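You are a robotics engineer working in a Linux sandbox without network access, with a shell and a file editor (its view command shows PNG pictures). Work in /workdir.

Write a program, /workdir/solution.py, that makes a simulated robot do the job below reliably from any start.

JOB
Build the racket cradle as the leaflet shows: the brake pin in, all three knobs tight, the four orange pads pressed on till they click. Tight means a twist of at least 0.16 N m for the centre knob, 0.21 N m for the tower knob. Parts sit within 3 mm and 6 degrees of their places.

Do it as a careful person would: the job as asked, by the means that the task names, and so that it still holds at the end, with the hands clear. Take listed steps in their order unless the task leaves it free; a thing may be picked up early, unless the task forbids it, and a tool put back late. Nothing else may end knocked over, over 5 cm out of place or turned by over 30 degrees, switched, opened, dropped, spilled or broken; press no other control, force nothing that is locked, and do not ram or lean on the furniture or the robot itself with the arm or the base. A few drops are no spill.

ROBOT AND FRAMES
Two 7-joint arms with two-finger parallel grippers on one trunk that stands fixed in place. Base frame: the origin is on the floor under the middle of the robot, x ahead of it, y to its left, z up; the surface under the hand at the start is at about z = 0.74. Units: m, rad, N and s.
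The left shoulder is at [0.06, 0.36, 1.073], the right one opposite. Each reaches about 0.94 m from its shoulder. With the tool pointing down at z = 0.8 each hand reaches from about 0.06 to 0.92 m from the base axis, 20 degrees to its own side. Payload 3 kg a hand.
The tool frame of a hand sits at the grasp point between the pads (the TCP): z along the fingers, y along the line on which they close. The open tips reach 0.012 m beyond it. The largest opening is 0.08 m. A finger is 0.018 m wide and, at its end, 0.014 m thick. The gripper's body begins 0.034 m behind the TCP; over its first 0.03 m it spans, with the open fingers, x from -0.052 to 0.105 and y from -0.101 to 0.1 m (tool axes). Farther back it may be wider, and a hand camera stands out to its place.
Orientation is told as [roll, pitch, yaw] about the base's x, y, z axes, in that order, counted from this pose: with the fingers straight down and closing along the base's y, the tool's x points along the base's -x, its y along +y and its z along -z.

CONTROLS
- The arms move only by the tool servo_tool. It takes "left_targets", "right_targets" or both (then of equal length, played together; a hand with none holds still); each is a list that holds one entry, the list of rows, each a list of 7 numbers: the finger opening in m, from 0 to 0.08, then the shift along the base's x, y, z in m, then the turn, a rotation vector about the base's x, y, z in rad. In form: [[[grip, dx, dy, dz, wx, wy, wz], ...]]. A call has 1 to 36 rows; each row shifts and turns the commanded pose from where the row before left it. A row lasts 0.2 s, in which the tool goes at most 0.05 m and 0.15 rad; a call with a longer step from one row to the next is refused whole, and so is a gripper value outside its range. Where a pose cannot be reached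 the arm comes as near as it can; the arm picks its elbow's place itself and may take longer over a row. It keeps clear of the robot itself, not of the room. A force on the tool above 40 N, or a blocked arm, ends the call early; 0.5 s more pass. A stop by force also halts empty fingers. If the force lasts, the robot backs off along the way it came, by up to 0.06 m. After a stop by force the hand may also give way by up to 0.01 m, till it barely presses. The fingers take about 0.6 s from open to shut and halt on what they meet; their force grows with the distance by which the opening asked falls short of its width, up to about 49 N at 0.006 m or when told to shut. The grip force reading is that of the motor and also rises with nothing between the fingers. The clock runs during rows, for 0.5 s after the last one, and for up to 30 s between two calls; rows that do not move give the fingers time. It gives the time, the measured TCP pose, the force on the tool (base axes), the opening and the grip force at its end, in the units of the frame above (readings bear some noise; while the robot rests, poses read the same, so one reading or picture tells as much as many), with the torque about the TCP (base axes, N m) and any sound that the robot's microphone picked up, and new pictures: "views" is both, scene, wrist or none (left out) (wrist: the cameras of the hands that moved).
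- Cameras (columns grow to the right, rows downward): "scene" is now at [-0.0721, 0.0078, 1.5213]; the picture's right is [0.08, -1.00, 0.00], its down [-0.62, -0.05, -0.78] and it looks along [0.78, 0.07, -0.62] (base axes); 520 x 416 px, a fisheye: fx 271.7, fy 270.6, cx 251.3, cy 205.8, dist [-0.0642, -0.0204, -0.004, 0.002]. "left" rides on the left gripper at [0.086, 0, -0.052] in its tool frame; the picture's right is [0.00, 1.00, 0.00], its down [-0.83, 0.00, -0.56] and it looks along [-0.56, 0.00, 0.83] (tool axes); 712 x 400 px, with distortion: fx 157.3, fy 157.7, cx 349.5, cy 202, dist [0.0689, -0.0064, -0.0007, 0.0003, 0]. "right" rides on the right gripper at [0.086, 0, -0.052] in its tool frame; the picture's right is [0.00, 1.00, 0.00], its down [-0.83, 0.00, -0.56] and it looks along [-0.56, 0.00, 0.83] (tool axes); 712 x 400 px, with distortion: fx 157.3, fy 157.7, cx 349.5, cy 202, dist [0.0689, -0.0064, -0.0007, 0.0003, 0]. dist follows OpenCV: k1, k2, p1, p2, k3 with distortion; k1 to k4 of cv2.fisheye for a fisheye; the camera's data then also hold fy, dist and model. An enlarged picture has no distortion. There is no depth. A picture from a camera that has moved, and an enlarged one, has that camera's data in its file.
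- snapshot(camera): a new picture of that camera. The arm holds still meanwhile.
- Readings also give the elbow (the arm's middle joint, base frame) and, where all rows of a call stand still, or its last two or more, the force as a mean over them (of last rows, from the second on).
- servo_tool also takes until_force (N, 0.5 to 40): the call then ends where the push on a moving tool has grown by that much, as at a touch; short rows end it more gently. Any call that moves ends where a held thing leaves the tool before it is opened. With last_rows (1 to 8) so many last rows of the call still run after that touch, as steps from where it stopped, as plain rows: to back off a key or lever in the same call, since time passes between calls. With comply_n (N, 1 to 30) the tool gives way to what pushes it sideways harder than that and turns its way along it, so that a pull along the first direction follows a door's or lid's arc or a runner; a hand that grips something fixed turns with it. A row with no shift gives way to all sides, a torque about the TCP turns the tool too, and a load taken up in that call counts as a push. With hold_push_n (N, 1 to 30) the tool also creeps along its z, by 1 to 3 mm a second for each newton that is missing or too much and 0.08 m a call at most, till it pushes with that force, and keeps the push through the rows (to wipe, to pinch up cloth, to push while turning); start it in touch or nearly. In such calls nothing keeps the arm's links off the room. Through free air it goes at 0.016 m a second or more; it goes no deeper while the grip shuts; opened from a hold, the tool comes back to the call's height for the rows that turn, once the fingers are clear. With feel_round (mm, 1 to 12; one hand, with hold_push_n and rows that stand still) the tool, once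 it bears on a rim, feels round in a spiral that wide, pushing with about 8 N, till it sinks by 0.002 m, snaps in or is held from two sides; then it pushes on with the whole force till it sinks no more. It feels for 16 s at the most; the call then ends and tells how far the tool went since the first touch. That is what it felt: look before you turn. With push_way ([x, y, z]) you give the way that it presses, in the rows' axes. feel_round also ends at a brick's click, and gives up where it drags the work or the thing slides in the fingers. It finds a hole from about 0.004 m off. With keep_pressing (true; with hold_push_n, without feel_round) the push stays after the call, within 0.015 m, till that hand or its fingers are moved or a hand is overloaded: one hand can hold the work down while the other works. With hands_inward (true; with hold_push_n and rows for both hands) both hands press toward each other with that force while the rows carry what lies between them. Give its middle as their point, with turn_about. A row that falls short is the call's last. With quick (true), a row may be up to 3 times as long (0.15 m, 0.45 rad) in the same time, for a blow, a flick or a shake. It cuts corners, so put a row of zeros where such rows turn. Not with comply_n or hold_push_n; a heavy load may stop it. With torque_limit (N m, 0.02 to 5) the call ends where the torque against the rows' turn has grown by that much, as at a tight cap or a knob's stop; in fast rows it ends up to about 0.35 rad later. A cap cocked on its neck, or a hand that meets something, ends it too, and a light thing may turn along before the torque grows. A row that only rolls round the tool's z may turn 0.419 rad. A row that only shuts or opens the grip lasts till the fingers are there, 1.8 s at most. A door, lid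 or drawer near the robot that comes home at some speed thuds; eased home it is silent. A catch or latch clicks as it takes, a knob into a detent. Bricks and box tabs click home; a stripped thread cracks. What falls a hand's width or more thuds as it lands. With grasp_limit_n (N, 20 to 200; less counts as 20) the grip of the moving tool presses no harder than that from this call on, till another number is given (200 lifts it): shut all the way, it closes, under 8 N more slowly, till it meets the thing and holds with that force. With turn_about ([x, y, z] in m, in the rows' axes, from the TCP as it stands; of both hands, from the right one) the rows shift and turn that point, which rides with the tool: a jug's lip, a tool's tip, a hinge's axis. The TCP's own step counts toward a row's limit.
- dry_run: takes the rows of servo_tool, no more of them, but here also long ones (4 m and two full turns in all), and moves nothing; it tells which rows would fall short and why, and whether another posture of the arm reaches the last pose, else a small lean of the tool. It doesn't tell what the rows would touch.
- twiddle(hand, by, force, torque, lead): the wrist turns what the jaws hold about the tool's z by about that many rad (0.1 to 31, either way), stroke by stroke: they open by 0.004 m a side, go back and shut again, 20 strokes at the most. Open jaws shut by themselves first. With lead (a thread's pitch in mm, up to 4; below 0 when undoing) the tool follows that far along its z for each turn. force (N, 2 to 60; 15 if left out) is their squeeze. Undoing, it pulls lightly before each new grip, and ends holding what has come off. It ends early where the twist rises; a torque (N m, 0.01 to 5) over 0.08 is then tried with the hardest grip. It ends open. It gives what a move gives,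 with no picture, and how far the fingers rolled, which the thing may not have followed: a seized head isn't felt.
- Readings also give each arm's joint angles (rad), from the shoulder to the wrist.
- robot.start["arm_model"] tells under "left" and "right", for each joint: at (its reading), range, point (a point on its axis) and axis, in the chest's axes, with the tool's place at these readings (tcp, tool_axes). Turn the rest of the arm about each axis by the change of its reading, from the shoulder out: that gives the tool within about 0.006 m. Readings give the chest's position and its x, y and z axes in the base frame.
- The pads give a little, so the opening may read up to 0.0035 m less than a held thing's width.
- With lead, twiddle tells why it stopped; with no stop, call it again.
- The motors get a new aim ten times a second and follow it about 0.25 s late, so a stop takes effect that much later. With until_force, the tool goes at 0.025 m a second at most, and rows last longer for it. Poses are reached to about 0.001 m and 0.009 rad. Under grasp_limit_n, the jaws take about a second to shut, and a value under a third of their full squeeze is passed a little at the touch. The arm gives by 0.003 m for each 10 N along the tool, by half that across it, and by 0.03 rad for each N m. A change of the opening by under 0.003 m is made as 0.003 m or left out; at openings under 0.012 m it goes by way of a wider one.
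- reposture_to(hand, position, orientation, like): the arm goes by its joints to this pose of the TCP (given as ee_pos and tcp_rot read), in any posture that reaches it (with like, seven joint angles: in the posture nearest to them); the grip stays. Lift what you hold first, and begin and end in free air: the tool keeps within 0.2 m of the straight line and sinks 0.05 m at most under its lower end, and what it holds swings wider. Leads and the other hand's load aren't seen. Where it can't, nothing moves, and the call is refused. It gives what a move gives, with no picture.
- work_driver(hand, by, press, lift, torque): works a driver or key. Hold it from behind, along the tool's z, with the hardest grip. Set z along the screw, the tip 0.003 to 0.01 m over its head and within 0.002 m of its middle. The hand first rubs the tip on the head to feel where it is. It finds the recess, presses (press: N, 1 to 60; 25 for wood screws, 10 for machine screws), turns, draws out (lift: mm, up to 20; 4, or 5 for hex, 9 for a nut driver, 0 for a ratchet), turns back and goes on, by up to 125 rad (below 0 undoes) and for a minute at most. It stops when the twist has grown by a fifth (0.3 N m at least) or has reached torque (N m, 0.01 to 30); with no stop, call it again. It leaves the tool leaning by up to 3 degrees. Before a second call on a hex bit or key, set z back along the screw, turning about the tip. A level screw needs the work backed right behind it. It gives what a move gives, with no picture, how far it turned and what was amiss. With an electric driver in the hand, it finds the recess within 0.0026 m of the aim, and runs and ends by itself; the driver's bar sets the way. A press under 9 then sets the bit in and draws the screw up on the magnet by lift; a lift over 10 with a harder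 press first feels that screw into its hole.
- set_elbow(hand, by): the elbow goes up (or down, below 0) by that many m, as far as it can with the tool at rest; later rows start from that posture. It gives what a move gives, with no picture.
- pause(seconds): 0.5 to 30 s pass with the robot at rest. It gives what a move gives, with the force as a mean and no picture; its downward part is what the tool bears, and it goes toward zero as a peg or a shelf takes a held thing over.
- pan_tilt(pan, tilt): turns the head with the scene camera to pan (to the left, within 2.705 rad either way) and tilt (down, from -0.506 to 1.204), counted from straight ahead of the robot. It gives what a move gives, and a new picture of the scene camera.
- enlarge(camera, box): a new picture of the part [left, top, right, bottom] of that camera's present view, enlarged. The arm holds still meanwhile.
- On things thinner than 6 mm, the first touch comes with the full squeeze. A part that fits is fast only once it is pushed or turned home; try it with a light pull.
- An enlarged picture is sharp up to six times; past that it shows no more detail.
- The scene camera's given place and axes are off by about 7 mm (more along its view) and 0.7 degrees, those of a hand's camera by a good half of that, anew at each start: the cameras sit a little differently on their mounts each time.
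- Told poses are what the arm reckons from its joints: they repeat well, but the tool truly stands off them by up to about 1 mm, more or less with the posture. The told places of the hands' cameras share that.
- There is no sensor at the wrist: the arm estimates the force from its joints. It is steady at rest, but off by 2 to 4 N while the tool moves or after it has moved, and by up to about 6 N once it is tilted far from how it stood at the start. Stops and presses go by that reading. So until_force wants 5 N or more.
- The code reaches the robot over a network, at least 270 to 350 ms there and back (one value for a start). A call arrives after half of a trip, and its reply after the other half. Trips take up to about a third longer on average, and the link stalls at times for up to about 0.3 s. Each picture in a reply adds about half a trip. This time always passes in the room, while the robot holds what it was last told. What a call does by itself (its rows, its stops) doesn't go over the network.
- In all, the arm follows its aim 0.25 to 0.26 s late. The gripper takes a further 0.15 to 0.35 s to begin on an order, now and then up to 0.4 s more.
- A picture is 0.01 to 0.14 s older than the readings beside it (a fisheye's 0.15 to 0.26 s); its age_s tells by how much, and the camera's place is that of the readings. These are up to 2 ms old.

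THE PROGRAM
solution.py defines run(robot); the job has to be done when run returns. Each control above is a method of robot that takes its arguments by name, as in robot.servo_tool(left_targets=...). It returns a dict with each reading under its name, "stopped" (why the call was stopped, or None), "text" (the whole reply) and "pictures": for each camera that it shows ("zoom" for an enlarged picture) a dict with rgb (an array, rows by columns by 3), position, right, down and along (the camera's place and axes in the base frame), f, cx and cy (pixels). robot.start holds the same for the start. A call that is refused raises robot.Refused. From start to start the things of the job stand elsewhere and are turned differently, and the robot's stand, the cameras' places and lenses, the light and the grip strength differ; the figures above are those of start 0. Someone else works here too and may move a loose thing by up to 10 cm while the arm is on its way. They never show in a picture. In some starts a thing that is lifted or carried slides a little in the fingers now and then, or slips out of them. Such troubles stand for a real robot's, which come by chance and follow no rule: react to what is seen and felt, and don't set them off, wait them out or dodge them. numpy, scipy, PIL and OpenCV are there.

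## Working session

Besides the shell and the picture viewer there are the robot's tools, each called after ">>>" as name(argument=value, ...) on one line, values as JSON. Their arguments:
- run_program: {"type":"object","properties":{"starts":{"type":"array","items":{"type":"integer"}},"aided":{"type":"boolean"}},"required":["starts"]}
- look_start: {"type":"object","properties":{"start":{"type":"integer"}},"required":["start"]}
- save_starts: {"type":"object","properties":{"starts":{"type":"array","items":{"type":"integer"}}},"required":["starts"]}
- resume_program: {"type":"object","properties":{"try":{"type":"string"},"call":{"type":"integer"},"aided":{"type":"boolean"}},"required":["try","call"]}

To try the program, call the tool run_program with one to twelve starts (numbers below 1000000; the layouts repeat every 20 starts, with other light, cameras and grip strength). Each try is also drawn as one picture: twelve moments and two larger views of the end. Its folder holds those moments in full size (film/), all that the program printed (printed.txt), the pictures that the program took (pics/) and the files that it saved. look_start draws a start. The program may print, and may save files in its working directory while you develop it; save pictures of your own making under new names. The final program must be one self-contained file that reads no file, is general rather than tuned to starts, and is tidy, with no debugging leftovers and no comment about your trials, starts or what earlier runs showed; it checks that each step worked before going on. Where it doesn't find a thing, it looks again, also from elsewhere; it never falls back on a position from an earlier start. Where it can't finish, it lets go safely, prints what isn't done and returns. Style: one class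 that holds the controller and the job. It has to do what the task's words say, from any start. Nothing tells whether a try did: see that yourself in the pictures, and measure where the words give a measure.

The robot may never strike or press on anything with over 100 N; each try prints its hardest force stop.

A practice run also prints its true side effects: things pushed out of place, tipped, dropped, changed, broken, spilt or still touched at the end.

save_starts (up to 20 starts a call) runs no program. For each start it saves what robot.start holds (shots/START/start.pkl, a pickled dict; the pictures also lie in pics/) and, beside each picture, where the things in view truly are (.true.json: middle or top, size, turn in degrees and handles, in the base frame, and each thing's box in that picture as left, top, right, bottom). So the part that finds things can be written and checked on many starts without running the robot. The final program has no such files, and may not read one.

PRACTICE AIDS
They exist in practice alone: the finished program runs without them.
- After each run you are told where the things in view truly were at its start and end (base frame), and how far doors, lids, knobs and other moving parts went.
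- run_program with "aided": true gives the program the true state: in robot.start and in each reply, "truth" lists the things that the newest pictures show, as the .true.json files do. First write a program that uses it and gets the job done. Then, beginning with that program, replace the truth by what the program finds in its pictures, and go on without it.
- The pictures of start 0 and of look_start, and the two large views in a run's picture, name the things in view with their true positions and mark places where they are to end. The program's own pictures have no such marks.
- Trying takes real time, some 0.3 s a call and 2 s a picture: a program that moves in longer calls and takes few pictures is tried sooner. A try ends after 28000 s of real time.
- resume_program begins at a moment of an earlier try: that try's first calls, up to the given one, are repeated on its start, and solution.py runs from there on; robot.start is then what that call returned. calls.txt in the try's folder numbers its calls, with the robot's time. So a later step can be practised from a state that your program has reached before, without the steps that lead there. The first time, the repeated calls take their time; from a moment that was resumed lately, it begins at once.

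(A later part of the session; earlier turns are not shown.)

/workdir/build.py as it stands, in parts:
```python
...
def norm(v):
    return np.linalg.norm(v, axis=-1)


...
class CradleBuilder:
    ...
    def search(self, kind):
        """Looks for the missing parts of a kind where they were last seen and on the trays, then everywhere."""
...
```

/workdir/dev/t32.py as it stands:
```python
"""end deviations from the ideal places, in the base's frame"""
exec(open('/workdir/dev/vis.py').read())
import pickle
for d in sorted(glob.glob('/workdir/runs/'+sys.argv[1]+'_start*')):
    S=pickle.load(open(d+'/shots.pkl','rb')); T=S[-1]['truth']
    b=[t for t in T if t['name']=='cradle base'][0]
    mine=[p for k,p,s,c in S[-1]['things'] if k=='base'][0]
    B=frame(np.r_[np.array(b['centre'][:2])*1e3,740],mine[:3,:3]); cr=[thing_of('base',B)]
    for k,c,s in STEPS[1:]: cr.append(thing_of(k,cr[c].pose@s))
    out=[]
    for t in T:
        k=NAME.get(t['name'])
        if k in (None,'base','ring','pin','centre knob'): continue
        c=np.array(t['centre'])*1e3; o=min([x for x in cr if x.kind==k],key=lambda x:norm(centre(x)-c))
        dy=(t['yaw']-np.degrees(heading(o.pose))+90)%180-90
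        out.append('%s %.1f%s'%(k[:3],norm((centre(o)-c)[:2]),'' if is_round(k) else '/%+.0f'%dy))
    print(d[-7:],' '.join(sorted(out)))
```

>>> run_program(starts=[113,114,119,121,116,67,95,84,86,94,73,62], aided=true)

```text
start 113: the program ran to its end; ended at 2396 s after 1040 calls; force stops 0; side effects: none; picture: runs/041_start113/film.png
truly, at the start (base frame, m): cradle base middle [0.707, 0.061, 0.78], turned -108.0 degrees; thrust ring middle [0.852, -0.205, 0.752], turned 90.0 degrees; turntable bar middle [0.899, 0.112, 0.79], turned -93.0 degrees; brake pin middle [0.706, -0.202, 0.757], turned 25.0 degrees; tower block middle [0.778, -0.228, 0.773], turned -159.0 degrees; shoulder arm middle [0.873, 0.441, 0.776], turned -6.0 degrees; head support middle [0.667, 0.516, 0.775], turned -96.0 degrees; tower block middle [0.775, -0.288, 0.773], turned -168.0 degrees; shoulder arm middle [0.758, 0.453, 0.776], turned -6.0 degrees; head support middle [0.657, 0.411, 0.775], turned -96.0 degrees; centre knob middle [0.852, -0.14, 0.757], turned 90.0 degrees; tower knob middle [0.695, -0.13, 0.757], turned -137.0 degrees; shoulder pad middle [0.603, -0.191, 0.761], turned -5.0 degrees; shoulder pad middle [0.658, -0.195, 0.761], turned -121.0 degrees; tower knob middle [0.705, -0.255, 0.757], turned 90.0 degrees; shoulder pad middle [0.617, -0.257, 0.761], turned 10.0 degrees
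truly, at the end (base frame, m): cradle base middle [0.707, 0.061, 0.78], turned -108.0 degrees; thrust ring middle [0.707, 0.061, 0.784], turned 122.0 degrees; turntable bar middle [0.708, 0.062, 0.839], turned -108.0 degrees; brake pin middle [0.691, 0.009, 0.792], turned 80.0 degrees; tower block middle [0.753, 0.203, 0.826], turned -108.0 degrees; shoulder arm middle [0.668, -0.061, 0.879], turned -108.0 degrees; head support middle [0.75, 0.195, 0.888], turned 70.0 degrees; tower block middle [0.662, -0.079, 0.826], turned -108.0 degrees; shoulder arm middle [0.747, 0.185, 0.879], turned 72.0 degrees; head support middle [0.665, -0.071, 0.888], turned -109.0 degrees; centre knob middle [0.707, 0.061, 0.81], turned 90.0 degrees; tower knob middle [0.756, 0.214, 0.882], turned -169.0 degrees; shoulder pad middle [0.82, 0.124, 0.905], turned 56.0 degrees; shoulder pad middle [0.763, -0.055, 0.906], turned -139.0 degrees; tower knob middle [0.659, -0.091, 0.882], turned 77.0 degrees; shoulder pad middle [0.653, 0.179, 0.905], turned 28.0 degrees
Setback: the arm slipped out of the fingers.
Setback: the support slipped out of the fingers.
Setback: the tower knob slipped out of the fingers.
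Setback: the tower knob has moved.
The cradle is built.
calls 1040 clock 2396 cpu 115 MB 190

start 114: the program ran to its end; ended at 2332 s after 945 calls; force stops 0; side effects: none; picture: runs/041_start114/film.png
truly, at the start (base frame, m): cradle base middle [0.614, 0.221, 0.78], turned -28.0 degrees; thrust ring middle [0.802, -0.155, 0.752], turned 90.0 degrees; turntable bar middle [0.838, 0.155, 0.79], turned -84.0 degrees; brake pin middle [0.784, -0.239, 0.757], turned 75.0 degrees; tower block middle [0.73, -0.099, 0.773], turned -90.0 degrees; shoulder arm middle [0.792, 0.58, 0.776], turned -7.0 degrees; head support middle [0.582, 0.568, 0.775], turned -92.0 degrees; tower block middle [0.73, -0.209, 0.773], turned -90.0 degrees; shoulder arm middle [0.678, 0.511, 0.776], turned -2.0 degrees; head support middle [0.579, 0.481, 0.775], turned -49.0 degrees; centre knob middle [0.802, -0.09, 0.757], turned 90.0 degrees; tower knob middle [0.74, -0.157, 0.757], turned -3.0 degrees; shoulder pad middle [0.606, -0.072, 0.761], turned -118.0 degrees; shoulder pad middle [0.659, -0.254, 0.761], turned 117.0 degrees; tower knob middle [0.655, -0.205, 0.757], turned 90.0 degrees; shoulder pad middle [0.668, -0.128, 0.761], turned 64.0 degrees
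truly, at the end (base frame, m): cradle base middle [0.614, 0.221, 0.78], turned -28.0 degrees; thrust ring middle [0.614, 0.221, 0.784], turned 111.0 degrees; turntable bar middle [0.614, 0.222, 0.839], turned 152.0 degrees; brake pin middle [0.662, 0.196, 0.792], turned 139.0 degrees; tower block middle [0.746, 0.153, 0.826], turned -30.0 degrees; shoulder arm middle [0.499, 0.283, 0.879], turned 152.0 degrees; head support middle [0.49, 0.287, 0.888], turned 149.0 degrees; tower block middle [0.483, 0.291, 0.826], turned -28.0 degrees; shoulder arm middle [0.728, 0.161, 0.879], turned -28.0 degrees; head support middle [0.737, 0.156, 0.888], turned -28.0 degrees; centre knob middle [0.614, 0.221, 0.81], turned 77.0 degrees; tower knob middle [0.473, 0.297, 0.882], turned -21.0 degrees; shoulder pad middle [0.655, 0.1, 0.906], turned -114.0 degrees; shoulder pad middle [0.489, 0.189, 0.905], turned 154.0 degrees; tower knob middle [0.755, 0.146, 0.882], turned 87.0 degrees; shoulder pad middle [0.572, 0.344, 0.905], turned 108.0 degrees
Setback: the arm has moved.
The cradle is built.
calls 945 clock 2332 cpu 94 MB 191

start 119: the program ran to its end; ended at 1537 s after 723 calls; force stops 0; side effects: rc rest1 on the floor; picture: runs/041_start119/film.png
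truly, at the start (base frame, m): cradle base middle [0.551, 0.199, 0.78], turned 95.0 degrees; thrust ring middle [0.652, -0.155, 0.752], turned 90.0 degrees; turntable bar middle [0.717, 0.163, 0.79], turned -82.0 degrees; brake pin middle [0.475, -0.235, 0.757], turned -73.0 degrees; tower block middle [0.581, -0.145, 0.773], turned -30.0 degrees; shoulder arm middle [0.634, 0.543, 0.776], turned 5.0 degrees; head support middle [0.489, 0.616, 0.775], turned 89.0 degrees; tower block middle [0.58, -0.209, 0.773], turned -90.0 degrees; shoulder arm middle [0.515, 0.461, 0.776], turned -170.0 degrees; head support middle [0.427, 0.474, 0.775], turned -85.0 degrees; centre knob middle [0.652, -0.09, 0.757], turned 90.0 degrees; tower knob middle [0.491, -0.134, 0.757], turned -85.0 degrees; shoulder pad middle [0.433, -0.077, 0.761], turned 90.0 degrees; shoulder pad middle [0.408, -0.128, 0.761], turned 60.0 degrees; tower knob middle [0.534, -0.225, 0.757], turned -173.0 degrees; shoulder pad middle [0.517, -0.083, 0.761], turned -22.0 degrees
truly, at the end (base frame, m): cradle base middle [0.551, 0.199, 0.78], turned 95.0 degrees; thrust ring middle [0.551, 0.2, 0.784], turned 113.0 degrees; turntable bar middle [0.55, 0.199, 0.839], turned -85.0 degrees; brake pin middle [0.547, 0.254, 0.792], turned 117.0 degrees; tower block middle [0.538, 0.348, 0.826], turned -85.0 degrees; shoulder arm middle [0.561, 0.073, 0.879], turned -85.0 degrees; head support middle [0.539, 0.336, 0.889], turned 94.0 degrees; tower block middle [0.564, 0.05, 0.826], turned -82.0 degrees; shoulder arm middle [0.54, 0.325, 0.879], turned 96.0 degrees; head support middle [-0.223, 0.336, 0.012], turned 27.0 degrees; centre knob middle [0.551, 0.199, 0.81], turned -22.0 degrees; tower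 knob middle [0.491, -0.134, 0.757], turned -85.0 degrees; shoulder pad middle [0.433, -0.077, 0.761], turned 90.0 degrees; shoulder pad middle [0.408, -0.128, 0.761], turned 60.0 degrees; tower knob middle [0.534, -0.225, 0.757], turned -173.0 degrees; shoulder pad middle [0.517, -0.083, 0.761], turned -22.0 degrees
Setback: the support slipped out of the fingers.
Broke off: no support is to be seen on the table.
Not done: support, tower knob, tower knob, pad, pad, pad, pad.
calls 723 clock 1537 cpu 113 MB 186

start 121: the program ran to its end; ended at 2122 s after 881 calls; force stops 0; side effects: none; picture: runs/041_start121/film.png
truly, at the start (base frame, m): cradle base middle [0.577, 0.127, 0.78], turned 130.0 degrees; thrust ring middle [0.752, -0.205, 0.752], turned 90.0 degrees; turntable bar middle [0.775, 0.134, 0.79], turned -103.0 degrees; brake pin middle [0.537, -0.184, 0.757], turned -10.0 degrees; tower block middle [0.68, -0.149, 0.773], turned -90.0 degrees; shoulder arm middle [0.754, 0.459, 0.776], turned -1.0 degrees; head support middle [0.543, 0.518, 0.775], turned -91.0 degrees; tower block middle [0.596, -0.308, 0.773], turned -159.0 degrees; shoulder arm middle [0.639, 0.462, 0.776], turned -1.0 degrees; head support middle [0.541, 0.413, 0.775], turned -91.0 degrees; centre knob middle [0.691, -0.286, 0.757], turned 3.0 degrees; tower knob middle [0.521, -0.248, 0.757], turned -101.0 degrees; shoulder pad middle [0.528, -0.111, 0.761], turned -97.0 degrees; shoulder pad middle [0.622, -0.201, 0.761], turned -138.0 degrees; tower knob middle [0.759, -0.309, 0.757], turned 178.0 degrees; shoulder pad middle [0.529, -0.302, 0.761], turned 27.0 degrees
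truly, at the end (base frame, m): cradle base middle [0.577, 0.127, 0.78], turned 130.0 degrees; thrust ring middle [0.577, 0.127, 0.784], turned 103.0 degrees; turntable bar middle [0.576, 0.127, 0.839], turned -50.0 degrees; brake pin middle [0.542, 0.17, 0.792], turned 105.0 degrees; tower block middle [0.481, 0.242, 0.826], turned -49.0 degrees; shoulder arm middle [0.659, 0.027, 0.879], turned -51.0 degrees; head support middle [0.487, 0.235, 0.888], turned 127.0 degrees; tower block middle [0.672, 0.013, 0.826], turned 127.0 degrees; shoulder arm middle [0.493, 0.227, 0.879], turned 130.0 degrees; head support middle [0.666, 0.02, 0.888], turned -53.0 degrees; centre knob middle [0.577, 0.127, 0.81], turned 10.0 degrees; tower knob middle [0.474, 0.25, 0.882], turned -122.0 degrees; shoulder pad middle [0.583, 0.256, 0.906], turned -73.0 degrees; shoulder pad middle [0.448, 0.144, 0.906], turned -117.0 degrees; tower knob middle [0.679, 0.004, 0.882], turned 153.0 degrees; shoulder pad middle [0.705, 0.11, 0.905], turned 45.0 degrees
Setback: the ring slipped out of the fingers.
Setback: the fingers missed the centre knob.
The cradle is built.
calls 881 clock 2122 cpu 86 MB 187

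start 116: the program ran to its end; ended at 2160 s after 874 calls; force stops 0; side effects: none; picture: runs/041_start116/film.png
truly, at the start (base frame, m): cradle base middle [0.646, 0.141, 0.78], turned -61.0 degrees; thrust ring middle [0.752, -0.155, 0.752], turned 90.0 degrees; turntable bar middle [0.817, 0.171, 0.79], turned -91.0 degrees; brake pin middle [0.731, -0.211, 0.757], turned -19.0 degrees; tower block middle [0.667, -0.146, 0.773], turned -157.0 degrees; shoulder arm middle [0.736, 0.542, 0.776], turned 2.0 degrees; head support middle [0.523, 0.588, 0.775], turned -88.0 degrees; tower block middle [0.68, -0.209, 0.773], turned -90.0 degrees; shoulder arm middle [0.621, 0.538, 0.776], turned 2.0 degrees; head support middle [0.526, 0.483, 0.775], turned -88.0 degrees; centre knob middle [0.752, -0.09, 0.757], turned 90.0 degrees; tower knob middle [0.63, -0.084, 0.757], turned -130.0 degrees; shoulder pad middle [0.505, -0.036, 0.753], turned 61.0 degrees; shoulder pad middle [0.601, -0.137, 0.761], turned -179.0 degrees; tower knob middle [0.582, -0.219, 0.757], turned 16.0 degrees; shoulder pad middle [0.559, -0.163, 0.761], turned -64.0 degrees
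truly, at the end (base frame, m): cradle base middle [0.646, 0.141, 0.78], turned -61.0 degrees; thrust ring middle [0.647, 0.141, 0.784], turned 135.0 degrees; turntable bar middle [0.646, 0.141, 0.839], turned -61.0 degrees; brake pin middle [0.673, 0.093, 0.792], turned 108.0 degrees; tower block middle [0.574, 0.272, 0.826], turned -62.0 degrees; shoulder arm middle [0.709, 0.028, 0.879], turned -62.0 degrees; head support middle [0.579, 0.264, 0.888], turned 116.0 degrees; tower block middle [0.718, 0.011, 0.826], turned -63.0 degrees; shoulder arm middle [0.584, 0.255, 0.879], turned 118.0 degrees; head support middle [0.714, 0.019, 0.888], turned -62.0 degrees; centre knob middle [0.646, 0.141, 0.81], turned 77.0 degrees; tower knob middle [0.569, 0.281, 0.882], turned 159.0 degrees; shoulder pad middle [0.615, 0.017, 0.905], turned 55.0 degrees; shoulder pad middle [0.678, 0.265, 0.906], turned -178.0 degrees; tower knob middle [0.724, 0.001, 0.882], turned -34.0 degrees; shoulder pad middle [0.523, 0.183, 0.905], turned -47.0 degrees
The cradle is built.
calls 874 clock 2160 cpu 92 MB 188

start 67: the program ran to its end; ended at 2524 s after 1064 calls; force stops 0; side effects: none; picture: runs/041_start67/film.png
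truly, at the start (base frame, m): cradle base middle [0.565, 0.022, 0.78], turned -68.0 degrees; thrust ring middle [0.752, -0.255, 0.752], turned 90.0 degrees; turntable bar middle [0.768, 0.094, 0.79], turned 70.0 degrees; brake pin middle [0.55, -0.198, 0.757], turned -2.0 degrees; tower block middle [0.67, -0.247, 0.773], turned 162.0 degrees; shoulder arm middle [0.721, 0.432, 0.776], turned -4.0 degrees; head support middle [0.513, 0.5, 0.775], turned -94.0 degrees; tower block middle [0.704, -0.348, 0.773], turned 174.0 degrees; shoulder arm middle [0.607, 0.44, 0.776], turned -4.0 degrees; head support middle [0.507, 0.395, 0.775], turned -94.0 degrees; centre knob middle [0.752, -0.19, 0.757], turned 90.0 degrees; tower knob middle [0.77, -0.349, 0.757], turned 99.0 degrees; shoulder pad middle [0.462, -0.12, 0.752], turned 37.0 degrees; shoulder pad middle [0.512, -0.197, 0.761], turned -9.0 degrees; tower knob middle [0.596, -0.266, 0.757], turned -17.0 degrees; shoulder pad middle [0.511, -0.307, 0.761], turned -62.0 degrees
truly, at the end (base frame, m): cradle base middle [0.564, 0.022, 0.78], turned -68.0 degrees; thrust ring middle [0.563, 0.021, 0.784], turned 127.0 degrees; turntable bar middle [0.563, 0.021, 0.839], turned 112.0 degrees; brake pin middle [0.584, -0.03, 0.792], turned 118.0 degrees; tower block middle [0.619, -0.118, 0.826], turned 111.0 degrees; shoulder arm middle [0.611, -0.099, 0.879], turned -69.0 degrees; head support middle [0.511, 0.151, 0.888], turned 108.0 degrees; tower block middle [0.509, 0.159, 0.826], turned -68.0 degrees; shoulder arm middle [0.516, 0.141, 0.879], turned 111.0 degrees; head support middle [0.615, -0.108, 0.888], turned -70.0 degrees; centre knob middle [0.564, 0.022, 0.81], turned -33.0 degrees; tower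 knob middle [0.622, -0.128, 0.882], turned 100.0 degrees; shoulder pad middle [0.68, -0.034, 0.905], turned 84.0 degrees; shoulder pad middle [0.516, -0.098, 0.905], turned -10.0 degrees; tower knob middle [0.505, 0.17, 0.882], turned 13.0 degrees; shoulder pad middle [0.61, 0.141, 0.905], turned -39.0 degrees
Setback: the arm slipped out of the fingers.
Setback: the support does not go on.
The cradle is built.
calls 1064 clock 2524 cpu 105 MB 190

start 95: the program ran to its end; ended at 2074 s after 892 calls; force stops 0; side effects: none; picture: runs/041_start95/film.png
truly, at the start (base frame, m): cradle base middle [0.525, 0.22, 0.78], turned -98.0 degrees; thrust ring middle [0.702, -0.155, 0.752], turned 90.0 degrees; turntable bar middle [0.722, 0.175, 0.79], turned -108.0 degrees; brake pin middle [0.498, -0.189, 0.757], turned -50.0 degrees; tower block middle [0.63, -0.099, 0.773], turned -90.0 degrees; shoulder arm middle [0.686, 0.545, 0.776], turned 0.0 degrees; head support middle [0.457, 0.573, 0.775], turned 98.0 degrees; tower block middle [0.613, -0.166, 0.773], turned -77.0 degrees; shoulder arm middle [0.571, 0.545, 0.776], turned 0.0 degrees; head support middle [0.462, 0.485, 0.775], turned -87.0 degrees; centre knob middle [0.702, -0.09, 0.757], turned 90.0 degrees; tower knob middle [0.464, -0.136, 0.757], turned -59.0 degrees; shoulder pad middle [0.555, -0.051, 0.761], turned 143.0 degrees; shoulder pad middle [0.643, -0.258, 0.761], turned 37.0 degrees; tower knob middle [0.543, -0.194, 0.757], turned -95.0 degrees; shoulder pad middle [0.594, -0.282, 0.752], turned 177.0 degrees
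truly, at the end (base frame, m): cradle base middle [0.525, 0.22, 0.78], turned -98.0 degrees; thrust ring middle [0.525, 0.22, 0.784], turned -174.0 degrees; turntable bar middle [0.525, 0.221, 0.839], turned -98.0 degrees; brake pin middle [0.518, 0.166, 0.792], turned 99.0 degrees; tower block middle [0.546, 0.368, 0.826], turned -98.0 degrees; shoulder arm middle [0.508, 0.093, 0.879], turned -99.0 degrees; head support middle [0.545, 0.359, 0.888], turned 81.0 degrees; tower block middle [0.504, 0.074, 0.826], turned -100.0 degrees; shoulder arm middle [0.543, 0.349, 0.879], turned 81.0 degrees; head support middle [0.506, 0.082, 0.888], turned -101.0 degrees; centre knob middle [0.525, 0.22, 0.81], turned 107.0 degrees; tower knob middle [0.503, 0.062, 0.882], turned -119.0 degrees; shoulder pad middle [0.625, 0.301, 0.905], turned 158.0 degrees; shoulder pad middle [0.426, 0.14, 0.906], turned 77.0 degrees; tower knob middle [0.548, 0.379, 0.882], turned -120.0 degrees; shoulder pad middle [0.6, 0.114, 0.906], turned -39.0 degrees
Setback: the centre knob slipped out of the fingers.
The cradle is built.
calls 892 clock 2074 cpu 81 MB 187

start 84: the program ran to its end; ended at 2329 s after 1006 calls; force stops 0; side effects: none; picture: runs/041_start84/film.png
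truly, at the start (base frame, m): cradle base middle [0.441, 0.172, 0.78], turned -149.0 degrees; thrust ring middle [0.602, -0.255, 0.752], turned 90.0 degrees; turntable bar middle [0.656, 0.099, 0.79], turned -79.0 degrees; brake pin middle [0.569, -0.329, 0.772], turned 149.0 degrees; tower block middle [0.536, -0.237, 0.773], turned 43.0 degrees; shoulder arm middle [0.57, 0.455, 0.776], turned 1.0 degrees; head support middle [0.357, 0.503, 0.775], turned -89.0 degrees; tower block middle [0.53, -0.309, 0.773], turned -91.0 degrees; shoulder arm middle [0.455, 0.452, 0.776], turned 1.0 degrees; head support middle [0.359, 0.398, 0.775], turned -89.0 degrees; centre knob middle [0.602, -0.19, 0.757], turned 90.0 degrees; tower knob middle [0.455, -0.205, 0.757], turned 90.0 degrees; shoulder pad middle [0.57, -0.135, 0.753], turned 47.0 degrees; shoulder pad middle [0.406, -0.242, 0.761], turned -166.0 degrees; tower knob middle [0.455, -0.305, 0.757], turned 90.0 degrees; shoulder pad middle [0.383, -0.281, 0.761], turned 90.0 degrees
truly, at the end (base frame, m): cradle base middle [0.437, 0.173, 0.78], turned -152.0 degrees; thrust ring middle [0.437, 0.174, 0.784], turned 108.0 degrees; turntable bar middle [0.438, 0.173, 0.839], turned -151.0 degrees; brake pin middle [0.389, 0.147, 0.792], turned 20.0 degrees; tower block middle [0.308, 0.102, 0.826], turned 27.0 degrees; shoulder arm middle [0.324, 0.111, 0.879], turned -151.0 degrees; head support middle [0.56, 0.241, 0.888], turned 26.0 degrees; tower block middle [0.568, 0.245, 0.826], turned -152.0 degrees; shoulder arm middle [0.551, 0.235, 0.879], turned 29.0 degrees; head support middle [0.315, 0.106, 0.888], turned -152.0 degrees; centre knob middle [0.437, 0.173, 0.81], turned -20.0 degrees;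 tower knob middle [0.578, 0.251, 0.882], turned 95.0 degrees; shoulder pad middle [0.312, 0.205, 0.905], turned 78.0 degrees; shoulder pad middle [0.564, 0.141, 0.905], turned -151.0 degrees; tower knob middle [0.298, 0.096, 0.882], turned 117.0 degrees; shoulder pad middle [0.478, 0.295, 0.905], turned 132.0 degrees
Setback: the right arm finds no way.
The cradle is built.
calls 1006 clock 2328 cpu 94 MB 188

start 86: the program ran to its end; ended at 2020 s after 860 calls; force stops 0; side effects: none; picture: runs/041_start86/film.png
truly, at the start (base frame, m): cradle base middle [0.481, 0.207, 0.78], turned -108.0 degrees; thrust ring middle [0.581, -0.29, 0.752], turned -56.0 degrees; turntable bar middle [0.69, 0.131, 0.79], turned 78.0 degrees; brake pin middle [0.422, -0.144, 0.757], turned -78.0 degrees; tower block middle [0.581, -0.144, 0.773], turned 73.0 degrees; shoulder arm middle [0.646, 0.478, 0.776], turned -2.0 degrees; head support middle [0.375, 0.582, 0.767], turned 67.0 degrees; tower block middle [0.576, -0.212, 0.773], turned -16.0 degrees; shoulder arm middle [0.531, 0.482, 0.776], turned -2.0 degrees; head support middle [0.437, 0.498, 0.775], turned 54.0 degrees; centre knob middle [0.641, -0.143, 0.757], turned 88.0 degrees; tower knob middle [0.509, -0.198, 0.757], turned 34.0 degrees; shoulder pad middle [0.515, -0.101, 0.761], turned -146.0 degrees; shoulder pad middle [0.448, -0.192, 0.761], turned 174.0 degrees; tower knob middle [0.491, -0.254, 0.757], turned 88.0 degrees; shoulder pad middle [0.408, -0.211, 0.761], turned 0.0 degrees
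truly, at the end (base frame, m): cradle base middle [0.481, 0.207, 0.78], turned -108.0 degrees; thrust ring middle [0.481, 0.207, 0.784], turned -44.0 degrees; turntable bar middle [0.481, 0.207, 0.839], turned 72.0 degrees; brake pin middle [0.464, 0.154, 0.792], turned -82.0 degrees; tower block middle [0.527, 0.349, 0.826], turned 72.0 degrees; shoulder arm middle [0.441, 0.084, 0.879], turned -108.0 degrees; head support middle [0.438, 0.074, 0.888], turned -109.0 degrees; tower block middle [0.435, 0.065, 0.826], turned 72.0 degrees; shoulder arm middle [0.521, 0.329, 0.879], turned 72.0 degrees; head support middle [0.525, 0.34, 0.888], turned 71.0 degrees; centre knob middle [0.481, 0.207, 0.81], turned 107.0 degrees; tower knob middle [0.531, 0.359, 0.882], turned 69.0 degrees; shoulder pad middle [0.594, 0.269, 0.906], turned -123.0 degrees; shoulder pad middle [0.427, 0.324, 0.906], turned -164.0 degrees; tower knob middle [0.432, 0.055, 0.882], turned 76.0 degrees; shoulder pad middle [0.369, 0.144, 0.905], turned 24.0 degrees
The cradle is built.
calls 860 clock 2019 cpu 82 MB 191

start 94: the program ran to its end; ended at 2181 s after 887 calls; force stops 0; side effects: none; picture: runs/041_start94/film.png
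truly, at the start (base frame, m): cradle base middle [0.614, 0.221, 0.78], turned -28.0 degrees; thrust ring middle [0.802, -0.155, 0.752], turned 90.0 degrees; turntable bar middle [0.838, 0.155, 0.79], turned -84.0 degrees; brake pin middle [0.784, -0.239, 0.757], turned 75.0 degrees; tower block middle [0.73, -0.099, 0.773], turned -90.0 degrees; shoulder arm middle [0.792, 0.58, 0.776], turned -7.0 degrees; head support middle [0.582, 0.568, 0.775], turned -92.0 degrees; tower block middle [0.73, -0.209, 0.773], turned -90.0 degrees; shoulder arm middle [0.678, 0.511, 0.776], turned -2.0 degrees; head support middle [0.579, 0.481, 0.775], turned -49.0 degrees; centre knob middle [0.802, -0.09, 0.757], turned 90.0 degrees; tower knob middle [0.74, -0.157, 0.757], turned -3.0 degrees; shoulder pad middle [0.606, -0.072, 0.761], turned -118.0 degrees; shoulder pad middle [0.659, -0.254, 0.761], turned 117.0 degrees; tower knob middle [0.655, -0.205, 0.757], turned 90.0 degrees; shoulder pad middle [0.668, -0.128, 0.761], turned 64.0 degrees
truly, at the end (base frame, m): cradle base middle [0.613, 0.222, 0.78], turned -28.0 degrees; thrust ring middle [0.613, 0.221, 0.784], turned 111.0 degrees; turntable bar middle [0.613, 0.221, 0.839], turned -28.0 degrees; brake pin middle [0.662, 0.195, 0.792], turned 115.0 degrees; tower block middle [0.744, 0.15, 0.826], turned -28.0 degrees; shoulder arm middle [0.727, 0.159, 0.879], turned -29.0 degrees; head support middle [0.49, 0.287, 0.888], turned 148.0 degrees; tower block middle [0.482, 0.292, 0.826], turned -28.0 degrees; shoulder arm middle [0.5, 0.282, 0.879], turned 152.0 degrees; head support middle [0.736, 0.155, 0.888], turned -32.0 degrees; centre knob middle [0.613, 0.222, 0.81], turned -48.0 degrees; tower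 knob middle [0.472, 0.297, 0.882], turned -11.0 degrees; shoulder pad middle [0.572, 0.343, 0.905], turned -89.0 degrees; shoulder pad middle [0.739, 0.253, 0.905], turned 148.0 degrees; tower knob middle [0.754, 0.145, 0.882], turned 83.0 degrees; shoulder pad middle [0.489, 0.188, 0.905], turned 80.0 degrees
The cradle is built.
calls 887 clock 2181 cpu 85 MB 190

start 73: the program ran to its end; ended at 2346 s after 962 calls; force stops 0; side effects: none; picture: runs/041_start73/film.png
truly, at the start (base frame, m): cradle base middle [0.707, 0.061, 0.78], turned -108.0 degrees; thrust ring middle [0.852, -0.205, 0.752], turned 90.0 degrees; turntable bar middle [0.899, 0.112, 0.79], turned -93.0 degrees; brake pin middle [0.706, -0.202, 0.757], turned 25.0 degrees; tower block middle [0.778, -0.228, 0.773], turned -159.0 degrees; shoulder arm middle [0.873, 0.441, 0.776], turned -6.0 degrees; head support middle [0.667, 0.515, 0.775], turned -96.0 degrees; tower block middle [0.775, -0.289, 0.773], turned -168.0 degrees; shoulder arm middle [0.759, 0.452, 0.776], turned -6.0 degrees; head support middle [0.657, 0.411, 0.775], turned -96.0 degrees; centre knob middle [0.852, -0.14, 0.757], turned 90.0 degrees; tower knob middle [0.695, -0.13, 0.757], turned -137.0 degrees; shoulder pad middle [0.603, -0.191, 0.761], turned -6.0 degrees; shoulder pad middle [0.658, -0.195, 0.761], turned -121.0 degrees; tower knob middle [0.705, -0.255, 0.757], turned 90.0 degrees; shoulder pad middle [0.617, -0.257, 0.761], turned 10.0 degrees
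truly, at the end (base frame, m): cradle base middle [0.707, 0.061, 0.78], turned -108.0 degrees; thrust ring middle [0.707, 0.062, 0.784], turned 167.0 degrees; turntable bar middle [0.708, 0.061, 0.839], turned -108.0 degrees; brake pin middle [0.691, 0.009, 0.792], turned 81.0 degrees; tower block middle [0.754, 0.203, 0.826], turned 71.0 degrees; shoulder arm middle [0.667, -0.062, 0.879], turned -109.0 degrees; head support middle [0.751, 0.194, 0.888], turned 72.0 degrees; tower block middle [0.662, -0.08, 0.826], turned -109.0 degrees; shoulder arm middle [0.748, 0.184, 0.879], turned 72.0 degrees; head support middle [0.664, -0.071, 0.888], turned -109.0 degrees; centre knob middle [0.707, 0.061, 0.81], turned 91.0 degrees; tower knob middle [0.758, 0.213, 0.882], turned -159.0 degrees; shoulder pad middle [0.82, 0.123, 0.905], turned -34.0 degrees; shoulder pad middle [0.761, -0.057, 0.906], turned -141.0 degrees; tower knob middle [0.657, -0.091, 0.882], turned 74.0 degrees; shoulder pad middle [0.595, 0.0, 0.906], turned 28.0 degrees
The cradle is built.
calls 962 clock 2346 cpu 105 MB 190

start 62: the program ran to its end; ended at 2353 s after 919 calls; force stops 0; side effects: none; picture: runs/041_start62/film.png
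truly, at the start (base frame, m): cradle base middle [0.55, 0.13, 0.78], turned 169.0 degrees; thrust ring middle [0.693, -0.256, 0.752], turned 87.0 degrees; turntable bar middle [0.722, 0.091, 0.79], turned 93.0 degrees; brake pin middle [0.689, -0.321, 0.776], turned 87.0 degrees; tower block middle [0.486, -0.264, 0.773], turned 87.0 degrees; shoulder arm middle [0.684, 0.453, 0.776], turned 7.0 degrees; head support middle [0.467, 0.48, 0.775], turned -83.0 degrees; tower block middle [0.629, -0.355, 0.773], turned -75.0 degrees; shoulder arm middle [0.57, 0.439, 0.776], turned 7.0 degrees; head support middle [0.48, 0.376, 0.775], turned -83.0 degrees; centre knob middle [0.697, -0.191, 0.757], turned 87.0 degrees; tower knob middle [0.538, -0.236, 0.757], turned -90.0 degrees; shoulder pad middle [0.556, -0.151, 0.761], turned 92.0 degrees; shoulder pad middle [0.459, -0.195, 0.761], turned -118.0 degrees; tower knob middle [0.519, -0.344, 0.757], turned 66.0 degrees; shoulder pad middle [0.62, -0.297, 0.761], turned 111.0 degrees
truly, at the end (base frame, m): cradle base middle [0.55, 0.13, 0.78], turned 169.0 degrees; thrust ring middle [0.549, 0.13, 0.784], turned 87.0 degrees; turntable bar middle [0.55, 0.13, 0.839], turned 169.0 degrees; brake pin middle [0.496, 0.14, 0.792], turned 124.0 degrees; tower block middle [0.696, 0.102, 0.826], turned 168.0 degrees; shoulder arm middle [0.677, 0.105, 0.879], turned -11.0 degrees; head support middle [0.412, 0.157, 0.888], turned 168.0 degrees; tower block middle [0.403, 0.158, 0.826], turned -12.0 degrees; shoulder arm middle [0.422, 0.155, 0.879], turned 169.0 degrees; head support middle [0.687, 0.103, 0.888], turned -11.0 degrees; centre knob middle [0.55, 0.13, 0.81], turned 103.0 degrees; tower knob middle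 [0.393, 0.161, 0.882], turned -73.0 degrees; shoulder pad middle [0.473, 0.235, 0.906], turned 125.0 degrees; shoulder pad middle [0.658, 0.198, 0.905], turned -117.0 degrees; tower knob middle [0.707, 0.1, 0.882], turned 70.0 degrees; shoulder pad middle [0.626, 0.025, 0.905], turned 132.0 degrees
The cradle is built.
calls 919 clock 2353 cpu 85 MB 188
```

```bash
cd /workdir; export OMP_NUM_THREADS=1 OPENBLAS_NUM_THREADS=1; n=$(grep -n "slipped" runs/041_start119/log.txt | head -1 | cut -d: -f1); sed -n "$((n-45)),$((n+12))p" runs/041_start119/log.txt | cut -c1-260; python dev/t32.py 041
```

```text
    < height_over 1.15 support(537.8 359.5 864.8 | yaw 93.6 lean 6.9) s0.70 
< mount  cpu 3.1
> recover
> mount support bar(550.3 199.5 788.9 | yaw 94.7 lean 0.1) s0.76 (-160.0 0.0 72.0 | yaw 180.0 lean 0.0)
  === STEP 9 support resume at call 485 cpu 55
  > find_cradle
    #486 t1067 servo_t l 4  (528.6 264.4 963.8 | yaw 75.2 slant 16.8) w30.9 F[0, 4, -1] Tz0.13 q3 -0.14 ey352  
    #488 picture 103 find_cradle
    > track rec base(551.2 199.1 739.9 | yaw 95.1 lean 0.0) s0.62
    < track True base(551.9 199.1 739.9 | yaw 95.2 lean 0.0) s0.62 
    > track rec bar(551.0 199.6 788.9 | yaw 94.8 lean 0.1) s0.76
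    < track True bar(551.1 199.2 788.9 | yaw 95.0 lean 0.4) s0.76 
    > track rec arm(537.9 359.7 855.6 | yaw 95.7 lean 7.2) s0.72
    < track True arm(537.4 360.0 855.7 | yaw 95.8 lean 7.1) s0.72 
    > track rec arm(565.8 38.5 853.7 | yaw -84.6 lean 6.5) s0.82
    < track True arm(565.6 38.4 853.7 | yaw -84.6 lean 6.5) s0.82 
  > clear_site
  > fetch support bar(551.1 199.2 788.9 | yaw 95.0 lean 0.4) s0.76 (-160.0 0.0 72.0 | yaw 180.0 lean 0.0)
    > search support
    > inspect left support(428.4 454.4 747.7 | yaw -85.3 lean 0.1) s0.86
      #489 t1072 repostu l 0  (444.6 548.5 934.7 | yaw 44.9 slant 0.2) w30.9 F[0, 2, 0] Tz0.02 q3 -0.02 ey379  
      #490 t1073 servo_t l 3  (445.6 548.2 873.2 | yaw 45.0 slant 0.1) w30.9 F[0, 4, 1] Tz0.10 q3 -0.03 ey401  
      #492 picture 104 fetch/inspect
      > notice rec [support]
      #493 t1078 servo_t l 8  (447.2 547.9 873.3 | yaw 105.0 slant 0.5) w30.9 F[-1, 0, -2] Tz0.05 q3 -0.07 ey401  
      #495 picture 105 fetch/inspect
    < inspect support(428.6 454.4 748.1 | yaw -85.4 lean 0.2) s0.75 support(428.6 454.4 747.7 | yaw -85.4 lean 0.3) s0.75 cpu 1.0
    > take support(428.6 454.4 748.1 | yaw -85.4 lean 0.2) s0.75 plan[left c0.93 take(424.6 504.1 790.2 | yaw -85.4 slant 0.2) w17 o31 early0.0 seat(565.1 39.4 859.9 | yaw -85.0 lean 0.4)]
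      > grip support(428.6 454.4 748.1 | yaw -85.4 lean 0.2) s0.75 plan[left c0.93 take(424.6 504.1 790.2 | yaw -85.4 slant 0.2) w17 o31 early0.0 seat(565.1 39.4 859.9 | yaw -85.0 lean 0.4)]
        #496 t1086 repostu l 0  (424.2 504.6 845.3 | yaw -85.5 slant 0.2) w30.9 F[0, 0, 0] Tz0.06 q3 0.06 ey396  
        #498 picture 106 fetch/take/grip
        #499 t1090 servo_t l 10 {'until_force': 7.0} (425.0 503.9 800.2 | yaw -85.4 slant 0.5) w30.9 F[0, 1, 0] Tz0.10 q3 -0.01 ey413  
        #500 t1092 servo_t l 5 {'until_force': 7.0} (424.3 505.1 790.2 | yaw -85.4 slant 0.4) w30.9 F[2, 2, 0] Tz0.10 q3 -0.01 ey417  
        #501 t1094 servo_t l 1 {'grasp_limit_n': 200} (424.3 505.1 790.3 | yaw -85.4 slant 0.4) w17.9 F[2, 2, 0] Tz0.10 q3 -0.01 ey417  
      > measure_grasp left [0.70, 0.70, 0.35]
        #503 picture 107 fetch/take/measure_grasp
        TRUE support (426, 474, 775) y-85 t0
      < measure_grasp  (428.8 454.7 748.1 | yaw -85.2 lean 0.2) in tool [-50.91   0.37  41.83] [-0.  -0.4 -0.2] bias [-0.  0.  0.] 
      #504 t1097 servo_t l 5 {'until_force': 14} (424.3 505.2 805.2 | yaw -85.4 slant 0.4) w17.9 F[0, 1, -1] Tz0.13 q3 -0.01 ey411  
    < take  support(428.5 454.6 748.1 | yaw -85.4 lean 0.2) s0.75 
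  < fetch plan[left c0.93 take(424.6 504.1 790.2 | yaw -85.4 slant 0.2) w17 o31 early0.0 seat(565.1 39.4 859.9 | yaw -85.0 lean 0.4)] cpu 1.3
  > insert left bar(551.1 199.2 788.9 | yaw 95.0 lean 0.4) s0.76 (-160.0 -0.0 72.0 | yaw -180.0 lean 0.0)
    > aim_at left bar(551.1 199.2 788.9 | yaw 95.0 lean 0.4) s0.76 [565.1, 39.4, 888.9] (560.3 89.2 956.3 | yaw -85.2 slant 0.7)
      #505 t1100 servo_t l 6  (423.8 504.3 924.9 | yaw -85.4 slant 0.4) w0.0 F[2, 2, -1] Tz0.04 q3 -0.01 ey366 stopped in row 5 (left hand): the held thing left the tool 
      #506 t1101 servo_t l 1  (423.7 504.3 925.1 | yaw -85.4 slant 0.4) w30.9 F[2, 2, -1] Tz0.03 q3 -0.01 ey366  heard: thud, thud
      ! RuntimeError the support slipped out of the fingers
    ! RuntimeError the support slipped out of the fingers
  ! RuntimeError the support slipped out of the fingers
> recover
> mount support bar(551.1 199.2 788.9 | yaw 95.0 lean 0.4) s0.76 (-160.0 0.0 72.0 | yaw 180.0 lean 0.0)
  === STEP 9 support resume at call 506 cpu 57
  > find_cradle
    #507 t1104 repostu l 0  (529.6 132.4 964.6 | yaw -75.0 slant 17.2) w30.9 F[-1, 2, 0] Tz-0.11 q3 0.00 ey294  
    #509 picture 108 find_cradle
    TRUE support (-223, 336, 12) y27 t95
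    > track rec base(551.9 199.1 739.9 | yaw 95.2 lean 0.0) s0.62
    < track True base(551.4 198.7 739.9 | yaw 95.1 lean 0.0) s0.62 
    > track rec bar(550.7 198.7 788.9 | yaw 95.0 lean 0.4) s0.76
tart113 arm 0.9/-0 arm 1.4/-0 bar 1.4/-0 blo 0.3/-0 blo 2.0/-0 pad 0.7 pad 1.3 pad 2.1 sup 1.2/-1 sup 1.3/-2 tow 0.9 tow 1.3
tart114 arm 0.8/+0 arm 1.8/+0 bar 1.0/+0 blo 0.5/+0 blo 2.3/-2 pad 1.1 pad 1.4 pad 2.0 sup 0.7/+0 sup 1.0/-3 tow 0.4 tow 0.6
tart116 arm 0.9/-1 arm 1.2/-1 bar 0.0/+0 blo 0.7/-1 blo 1.0/-2 pad 1.0 pad 1.9 pad 2.3 sup 0.6/-3 sup 1.2/-1 tow 0.6 tow 1.4
tart119 arm 2.5/+1 arm 2.8/-0 bar 1.0/-0 blo 0.7/+3 blo 0.7/-0 pad 179.0 pad 186.6 pad 234.6 sup 2.0/-1 sup 761.5/-68 tow 188.9 tow 266.5
tart121 arm 1.0/-1 arm 1.9/+0 bar 1.0/+0 blo 0.6/-3 blo 0.9/+1 pad 1.6 pad 1.9 pad 2.4 sup 0.3/-3 sup 1.1/-3 tow 0.3 tow 0.9
start62 arm 1.0/-0 arm 1.6/-0 bar 0.0/-0 blo 0.4/-1 blo 0.6/-1 pad 0.8 pad 1.6 pad 1.7 sup 1.0/-0 sup 1.3/-1 tow 0.2 tow 1.1
start67 arm 0.9/-1 arm 1.5/-1 bar 1.5/+0 blo 1.5/+0 blo 1.6/-1 pad 0.6 pad 1.8 pad 2.0 sup 0.8/-2 sup 1.6/-4 tow 0.7 tow 1.8
start73 arm 0.5/-1 arm 1.3/-0 bar 1.0/-0 blo 1.1/-1 blo 1.2/-1 pad 0.3 pad 1.3 pad 2.2 sup 0.7/-1 sup 1.0/-0 tow 0.7 tow 1.6
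start84 arm 1.8/+1 arm 1.9/+1 bar 0.0/+1 blo 1.3/+1 blo 2.1/-1 pad 0.2 pad 2.5 pad 3.1 sup 1.7/-0 sup 2.7/-2 tow 2.2 tow 2.6
start86 arm 0.5/-0 arm 0.7/-0 bar 0.0/-0 blo 0.3/-0 blo 0.3/-0 pad 0.2 pad 1.5 pad 1.6 sup 0.3/-1 sup 1.0/-1 tow 0.4 tow 0.7
start94 arm 1.0/+0 arm 2.3/-1 bar 1.0/+0 blo 0.5/+0 blo 1.9/+0 pad 0.2 pad 1.2 pad 3.4 sup 0.8/-4 sup 1.3/-4 tow 0.4 tow 1.6
start95 arm 1.5/-1 arm 1.5/-1 bar 1.0/+0 blo 0.6/+0 blo 1.5/-2 pad 1.0 pad 1.4 pad 1.9 sup 0.9/-1 sup 0.9/-3 tow 0.6 tow 0.9
```

```bash
cd /workdir; export OMP_NUM_THREADS=1 OPENBLAS_NUM_THREADS=1; cat > /tmp/slips.py <<'EOF'
import re,glob,numpy as np
for f in sorted(glob.glob('/workdir/runs/*/log.txt')):
    L=open(f).read().split('\n')
    b=[l for l in L if l.strip().startswith('bounds')]
    front=float(re.search(r'\[\[([-\d.]+)',b[0])[1]) if b else None
    last=-9
    for i,l in enumerate(L):
        m=re.search(r'! RuntimeError the (.*) slipped',l)
        if not m: continue
        if i-last<8: last=i; continue
        last=i
        kind=m[1].split()[-1]
        mv=[x for x in L[max(0,i-6):i] if re.search(r'#\d+ t\d+',x)]
        if len(mv)<1: continue
        p=np.array(re.search(r'\(([-\d.]+) ([-\d.]+) ([-\d.]+) \|',mv[-1]).groups(),float)
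        land=None
        for x in L[i:i+60]:
            if 'TRUE' in x:
                c=[np.array(g,float) for g in re.findall(kind+r' \(([-\d]+), ([-\d]+), ([-\d]+)\)',x)]
                c=[q for q in c if q[2]<800] or c
                if c: land=min(c,key=lambda q:np.linalg.norm((q-p)[:2])); break
        print(f.split('/')[-2],kind,'at',p.round().tolist(),'edge',front and round(p[0]-front),'land',None if land is None else land.tolist(),'dist',None if land is None else round(np.linalg.norm((land-p)[:2])),mv[-2].split()[2] if len(mv)>1 else '')
EOF
python /tmp/slips.py
```

```text
020_start1 knob at [544.0, 226.0, 946.0] edge None land None dist None servo_t
020_start1 knob at [512.0, -254.0, 850.0] edge None land None dist None servo_t
020_start1 knob at [513.0, -254.0, 862.0] edge None land None dist None servo_t
021_start1 knob at [580.0, -120.0, 951.0] edge None land [600.0, -134.0, 763.0] dist 24 repostu
021_start1 knob at [602.0, -136.0, 864.0] edge None land [621.0, -148.0, 757.0] dist 22 servo_t
023_start5 ring at [583.0, -217.0, 839.0] edge 293 land [584.0, -217.0, 752.0] dist 1 servo_t
027_start1 support at [545.0, 548.0, 940.0] edge 105 land [575.0, 754.0, 752.0] dist 208 servo_t
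027_start11 knob at [632.0, -235.0, 869.0] edge 193 land [630.0, -236.0, 757.0] dist 2 servo_t
027_start18 support at [504.0, 360.0, 933.0] edge 68 land [561.0, 348.0, 756.0] dist 58 servo_t
027_start19 arm at [538.0, 394.0, 935.0] edge 194 land [592.0, 386.0, 780.0] dist 55 servo_t
029_start25 bar at [592.0, 153.0, 842.0] edge 304 land [616.0, 146.0, 790.0] dist 25 servo_t
033_start24 block at [530.0, -308.0, 826.0] edge 238 land [527.0, -310.0, 773.0] dist 3 servo_t
033_start24 pad at [444.0, -69.0, 948.0] edge 152 land [435.0, -102.0, 753.0] dist 34 servo_t
033_start35 arm at [592.0, 545.0, 776.0] edge 204 land [571.0, 544.0, 776.0] dist 21 servo_t
033_start35 pad at [550.0, 88.0, 957.0] edge 162 land [644.0, -27.0, 752.0] dist 148 repostu
033_start51 pad at [525.0, -236.0, 927.0] edge 86 land None dist None servo_t
034_start65 support at [379.0, 473.0, 948.0] edge 91 land [408.0, 479.0, 760.0] dist 30 servo_t
034_start65 pad at [489.0, -207.0, 918.0] edge 201 land [489.0, -207.0, 761.0] dist 1 servo_t
034_start65 pad at [478.0, -250.0, 883.0] edge 190 land [477.0, -251.0, 761.0] dist 1 servo_t
034_start66 support at [530.0, 430.0, 938.0] edge 192 land [490.0, 466.0, 782.0] dist 54 servo_t
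035_start67 support at [515.0, 528.0, 891.0] edge 78 land [571.0, 507.0, 760.0] dist 60 servo_t
035_start97 block at [481.0, -349.0, 938.0] edge 241 land [483.0, -352.0, 773.0] dist 4 servo_t
041_start113 arm at [780.0, 451.0, 776.0] edge 245 land [808.0, 164.0, 959.0] dist 288 servo_t
041_start113 support at [659.0, 320.0, 967.0] edge 124 land [696.0, 386.0, 782.0] dist 76 servo_t
041_start113 knob at [706.0, -254.0, 847.0] edge 171 land [707.0, -255.0, 757.0] dist 2 servo_t
041_start119 support at [424.0, 504.0, 925.0] edge 83 land [-223.0, 336.0, 12.0] dist 668 servo_t
041_start121 ring at [753.0, -206.0, 861.0] edge 317 land [753.0, -205.0, 752.0] dist 1 servo_t
041_start67 arm at [627.0, 438.0, 911.0] edge 190 land [612.0, 441.0, 776.0] dist 15 servo_t
041_start95 knob at [666.0, -14.0, 857.0] edge 279 land [685.0, -53.0, 757.0] dist 44 servo_t
```

```bash
cd /workdir; export OMP_NUM_THREADS=1 OPENBLAS_NUM_THREADS=1; cat > /tmp/sq.py <<'EOF'
import re,glob,sys
for d in sorted(glob.glob('/workdir/runs/%s_start*'%sys.argv[1])):
    L=open(d+'/log.txt').read().split('\n'); out=[]; inside=None; base=bar=None; arms={}
    def rel():
        return '/'.join('%+.1f'%((v-bar+90)%180-90) for k,v in sorted(arms.items()))
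    pend=False
    for l in L:
        m=re.search(r'< track True (base|bar|arm)\(([-\d.]+) ([-\d.]+) .*yaw ([-\d.]+)',l)
        if m:
            if m[1]=='base': base=float(m[4]); bx=float(m[2]),float(m[3]); fc=True; import math
            elif m[1]=='bar':
                if fc: bar=float(m[4]); fc=False
                if inside=='bar': out.append('%+.1f'%((bar-base+90)%180-90))
            else:
                s=(float(m[2])-bx[0])*math.cos(math.radians(base))+(float(m[3])-bx[1])*math.sin(math.radians(base))
                arms[s>0]=float(m[4])
        s=l.strip()
        if s.startswith('> square_arm'): inside='arm'; out.append('| ARM '+rel())
        elif s.startswith('> square_bar'): inside='bar'; out.append('| BAR')
        elif s.startswith('> nudge'): out.append('n(%s)'%(rel() if inside=='arm' else ''))
        elif s.startswith('< tighten') and inside=='arm': out.append('T' if 'True' in s else 't')
        elif s.startswith('< secure') and inside=='arm': out.append(rel())
        elif s.startswith('=== STEP'): inside=None
        elif s.startswith('!') and inside: out.append(s)
        elif inside and "until_force': 15" in s and 'TOUCH' in s: out.append('STOP')
    print(d[-3:],' '.join(out))
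EOF
python /tmp/sq.py 041
```

```text
113 | ARM -0.8/+0.6 n(-0.6/+0.4) T -0.3/+0.7 | ARM -0.3/+0.0 | BAR -1.1 n() +0.0
114 | ARM -0.5/-2.3 n(-0.7/-2.3) T -0.6/-0.2 | ARM -0.8/-0.1 n(-1.1/-0.3) T +0.0/-0.2 | BAR -2.6 n() -0.1
116 | ARM -0.7/-0.4 | ARM -0.8/-0.2 | BAR -1.6 n() +0.1
119 
121 | ARM +0.2/-0.1 | ARM -0.3/+0.0 | BAR +1.4 n() +0.1
t62 | ARM +0.4/-1.2 n(+0.1/-1.0) T +0.5/+0.0 | ARM -0.8/+0.1 n(-0.8/+0.2) T +0.1/+0.3 | BAR -1.1 n() -0.2
t67 | ARM +1.0/-1.6 n(+1.0/-2.0) T -0.3/-1.9 | ARM +0.0/-2.3 n(+0.0/-2.4) T +0.0/+0.8 n(+0.0/+0.8) T +0.1/-0.2 | BAR -0.1
t73 | ARM -1.1/+1.2 n(-1.2/+0.9) T +0.2/+1.3 | ARM -0.1/-0.1 | BAR -0.6 n() -0.3
t84 | ARM +0.4/-0.2 | ARM +0.4/-0.9 n(+0.3/-0.9) T +0.3/-0.8 n(+0.6/-1.0) T +0.4/+0.1 | BAR +1.1 n() +1.1 n() +1.0 n() +0.9 n() STOP
t86 | ARM +0.0/+0.3 | ARM +0.1/-1.2 n(+0.3/-1.6) T +0.1/-0.2 | BAR -1.0 n() -0.1
t94 | ARM -0.1/+0.3 | ARM +0.1/-0.7 | BAR -0.4 n() -0.4 n() -0.4 n() -0.4
t95 | ARM -0.8/-0.2 n(-0.9/+0.2) T -0.5/-0.2 | ARM -0.5/-0.5 | BAR -1.5 n() +0.2
```

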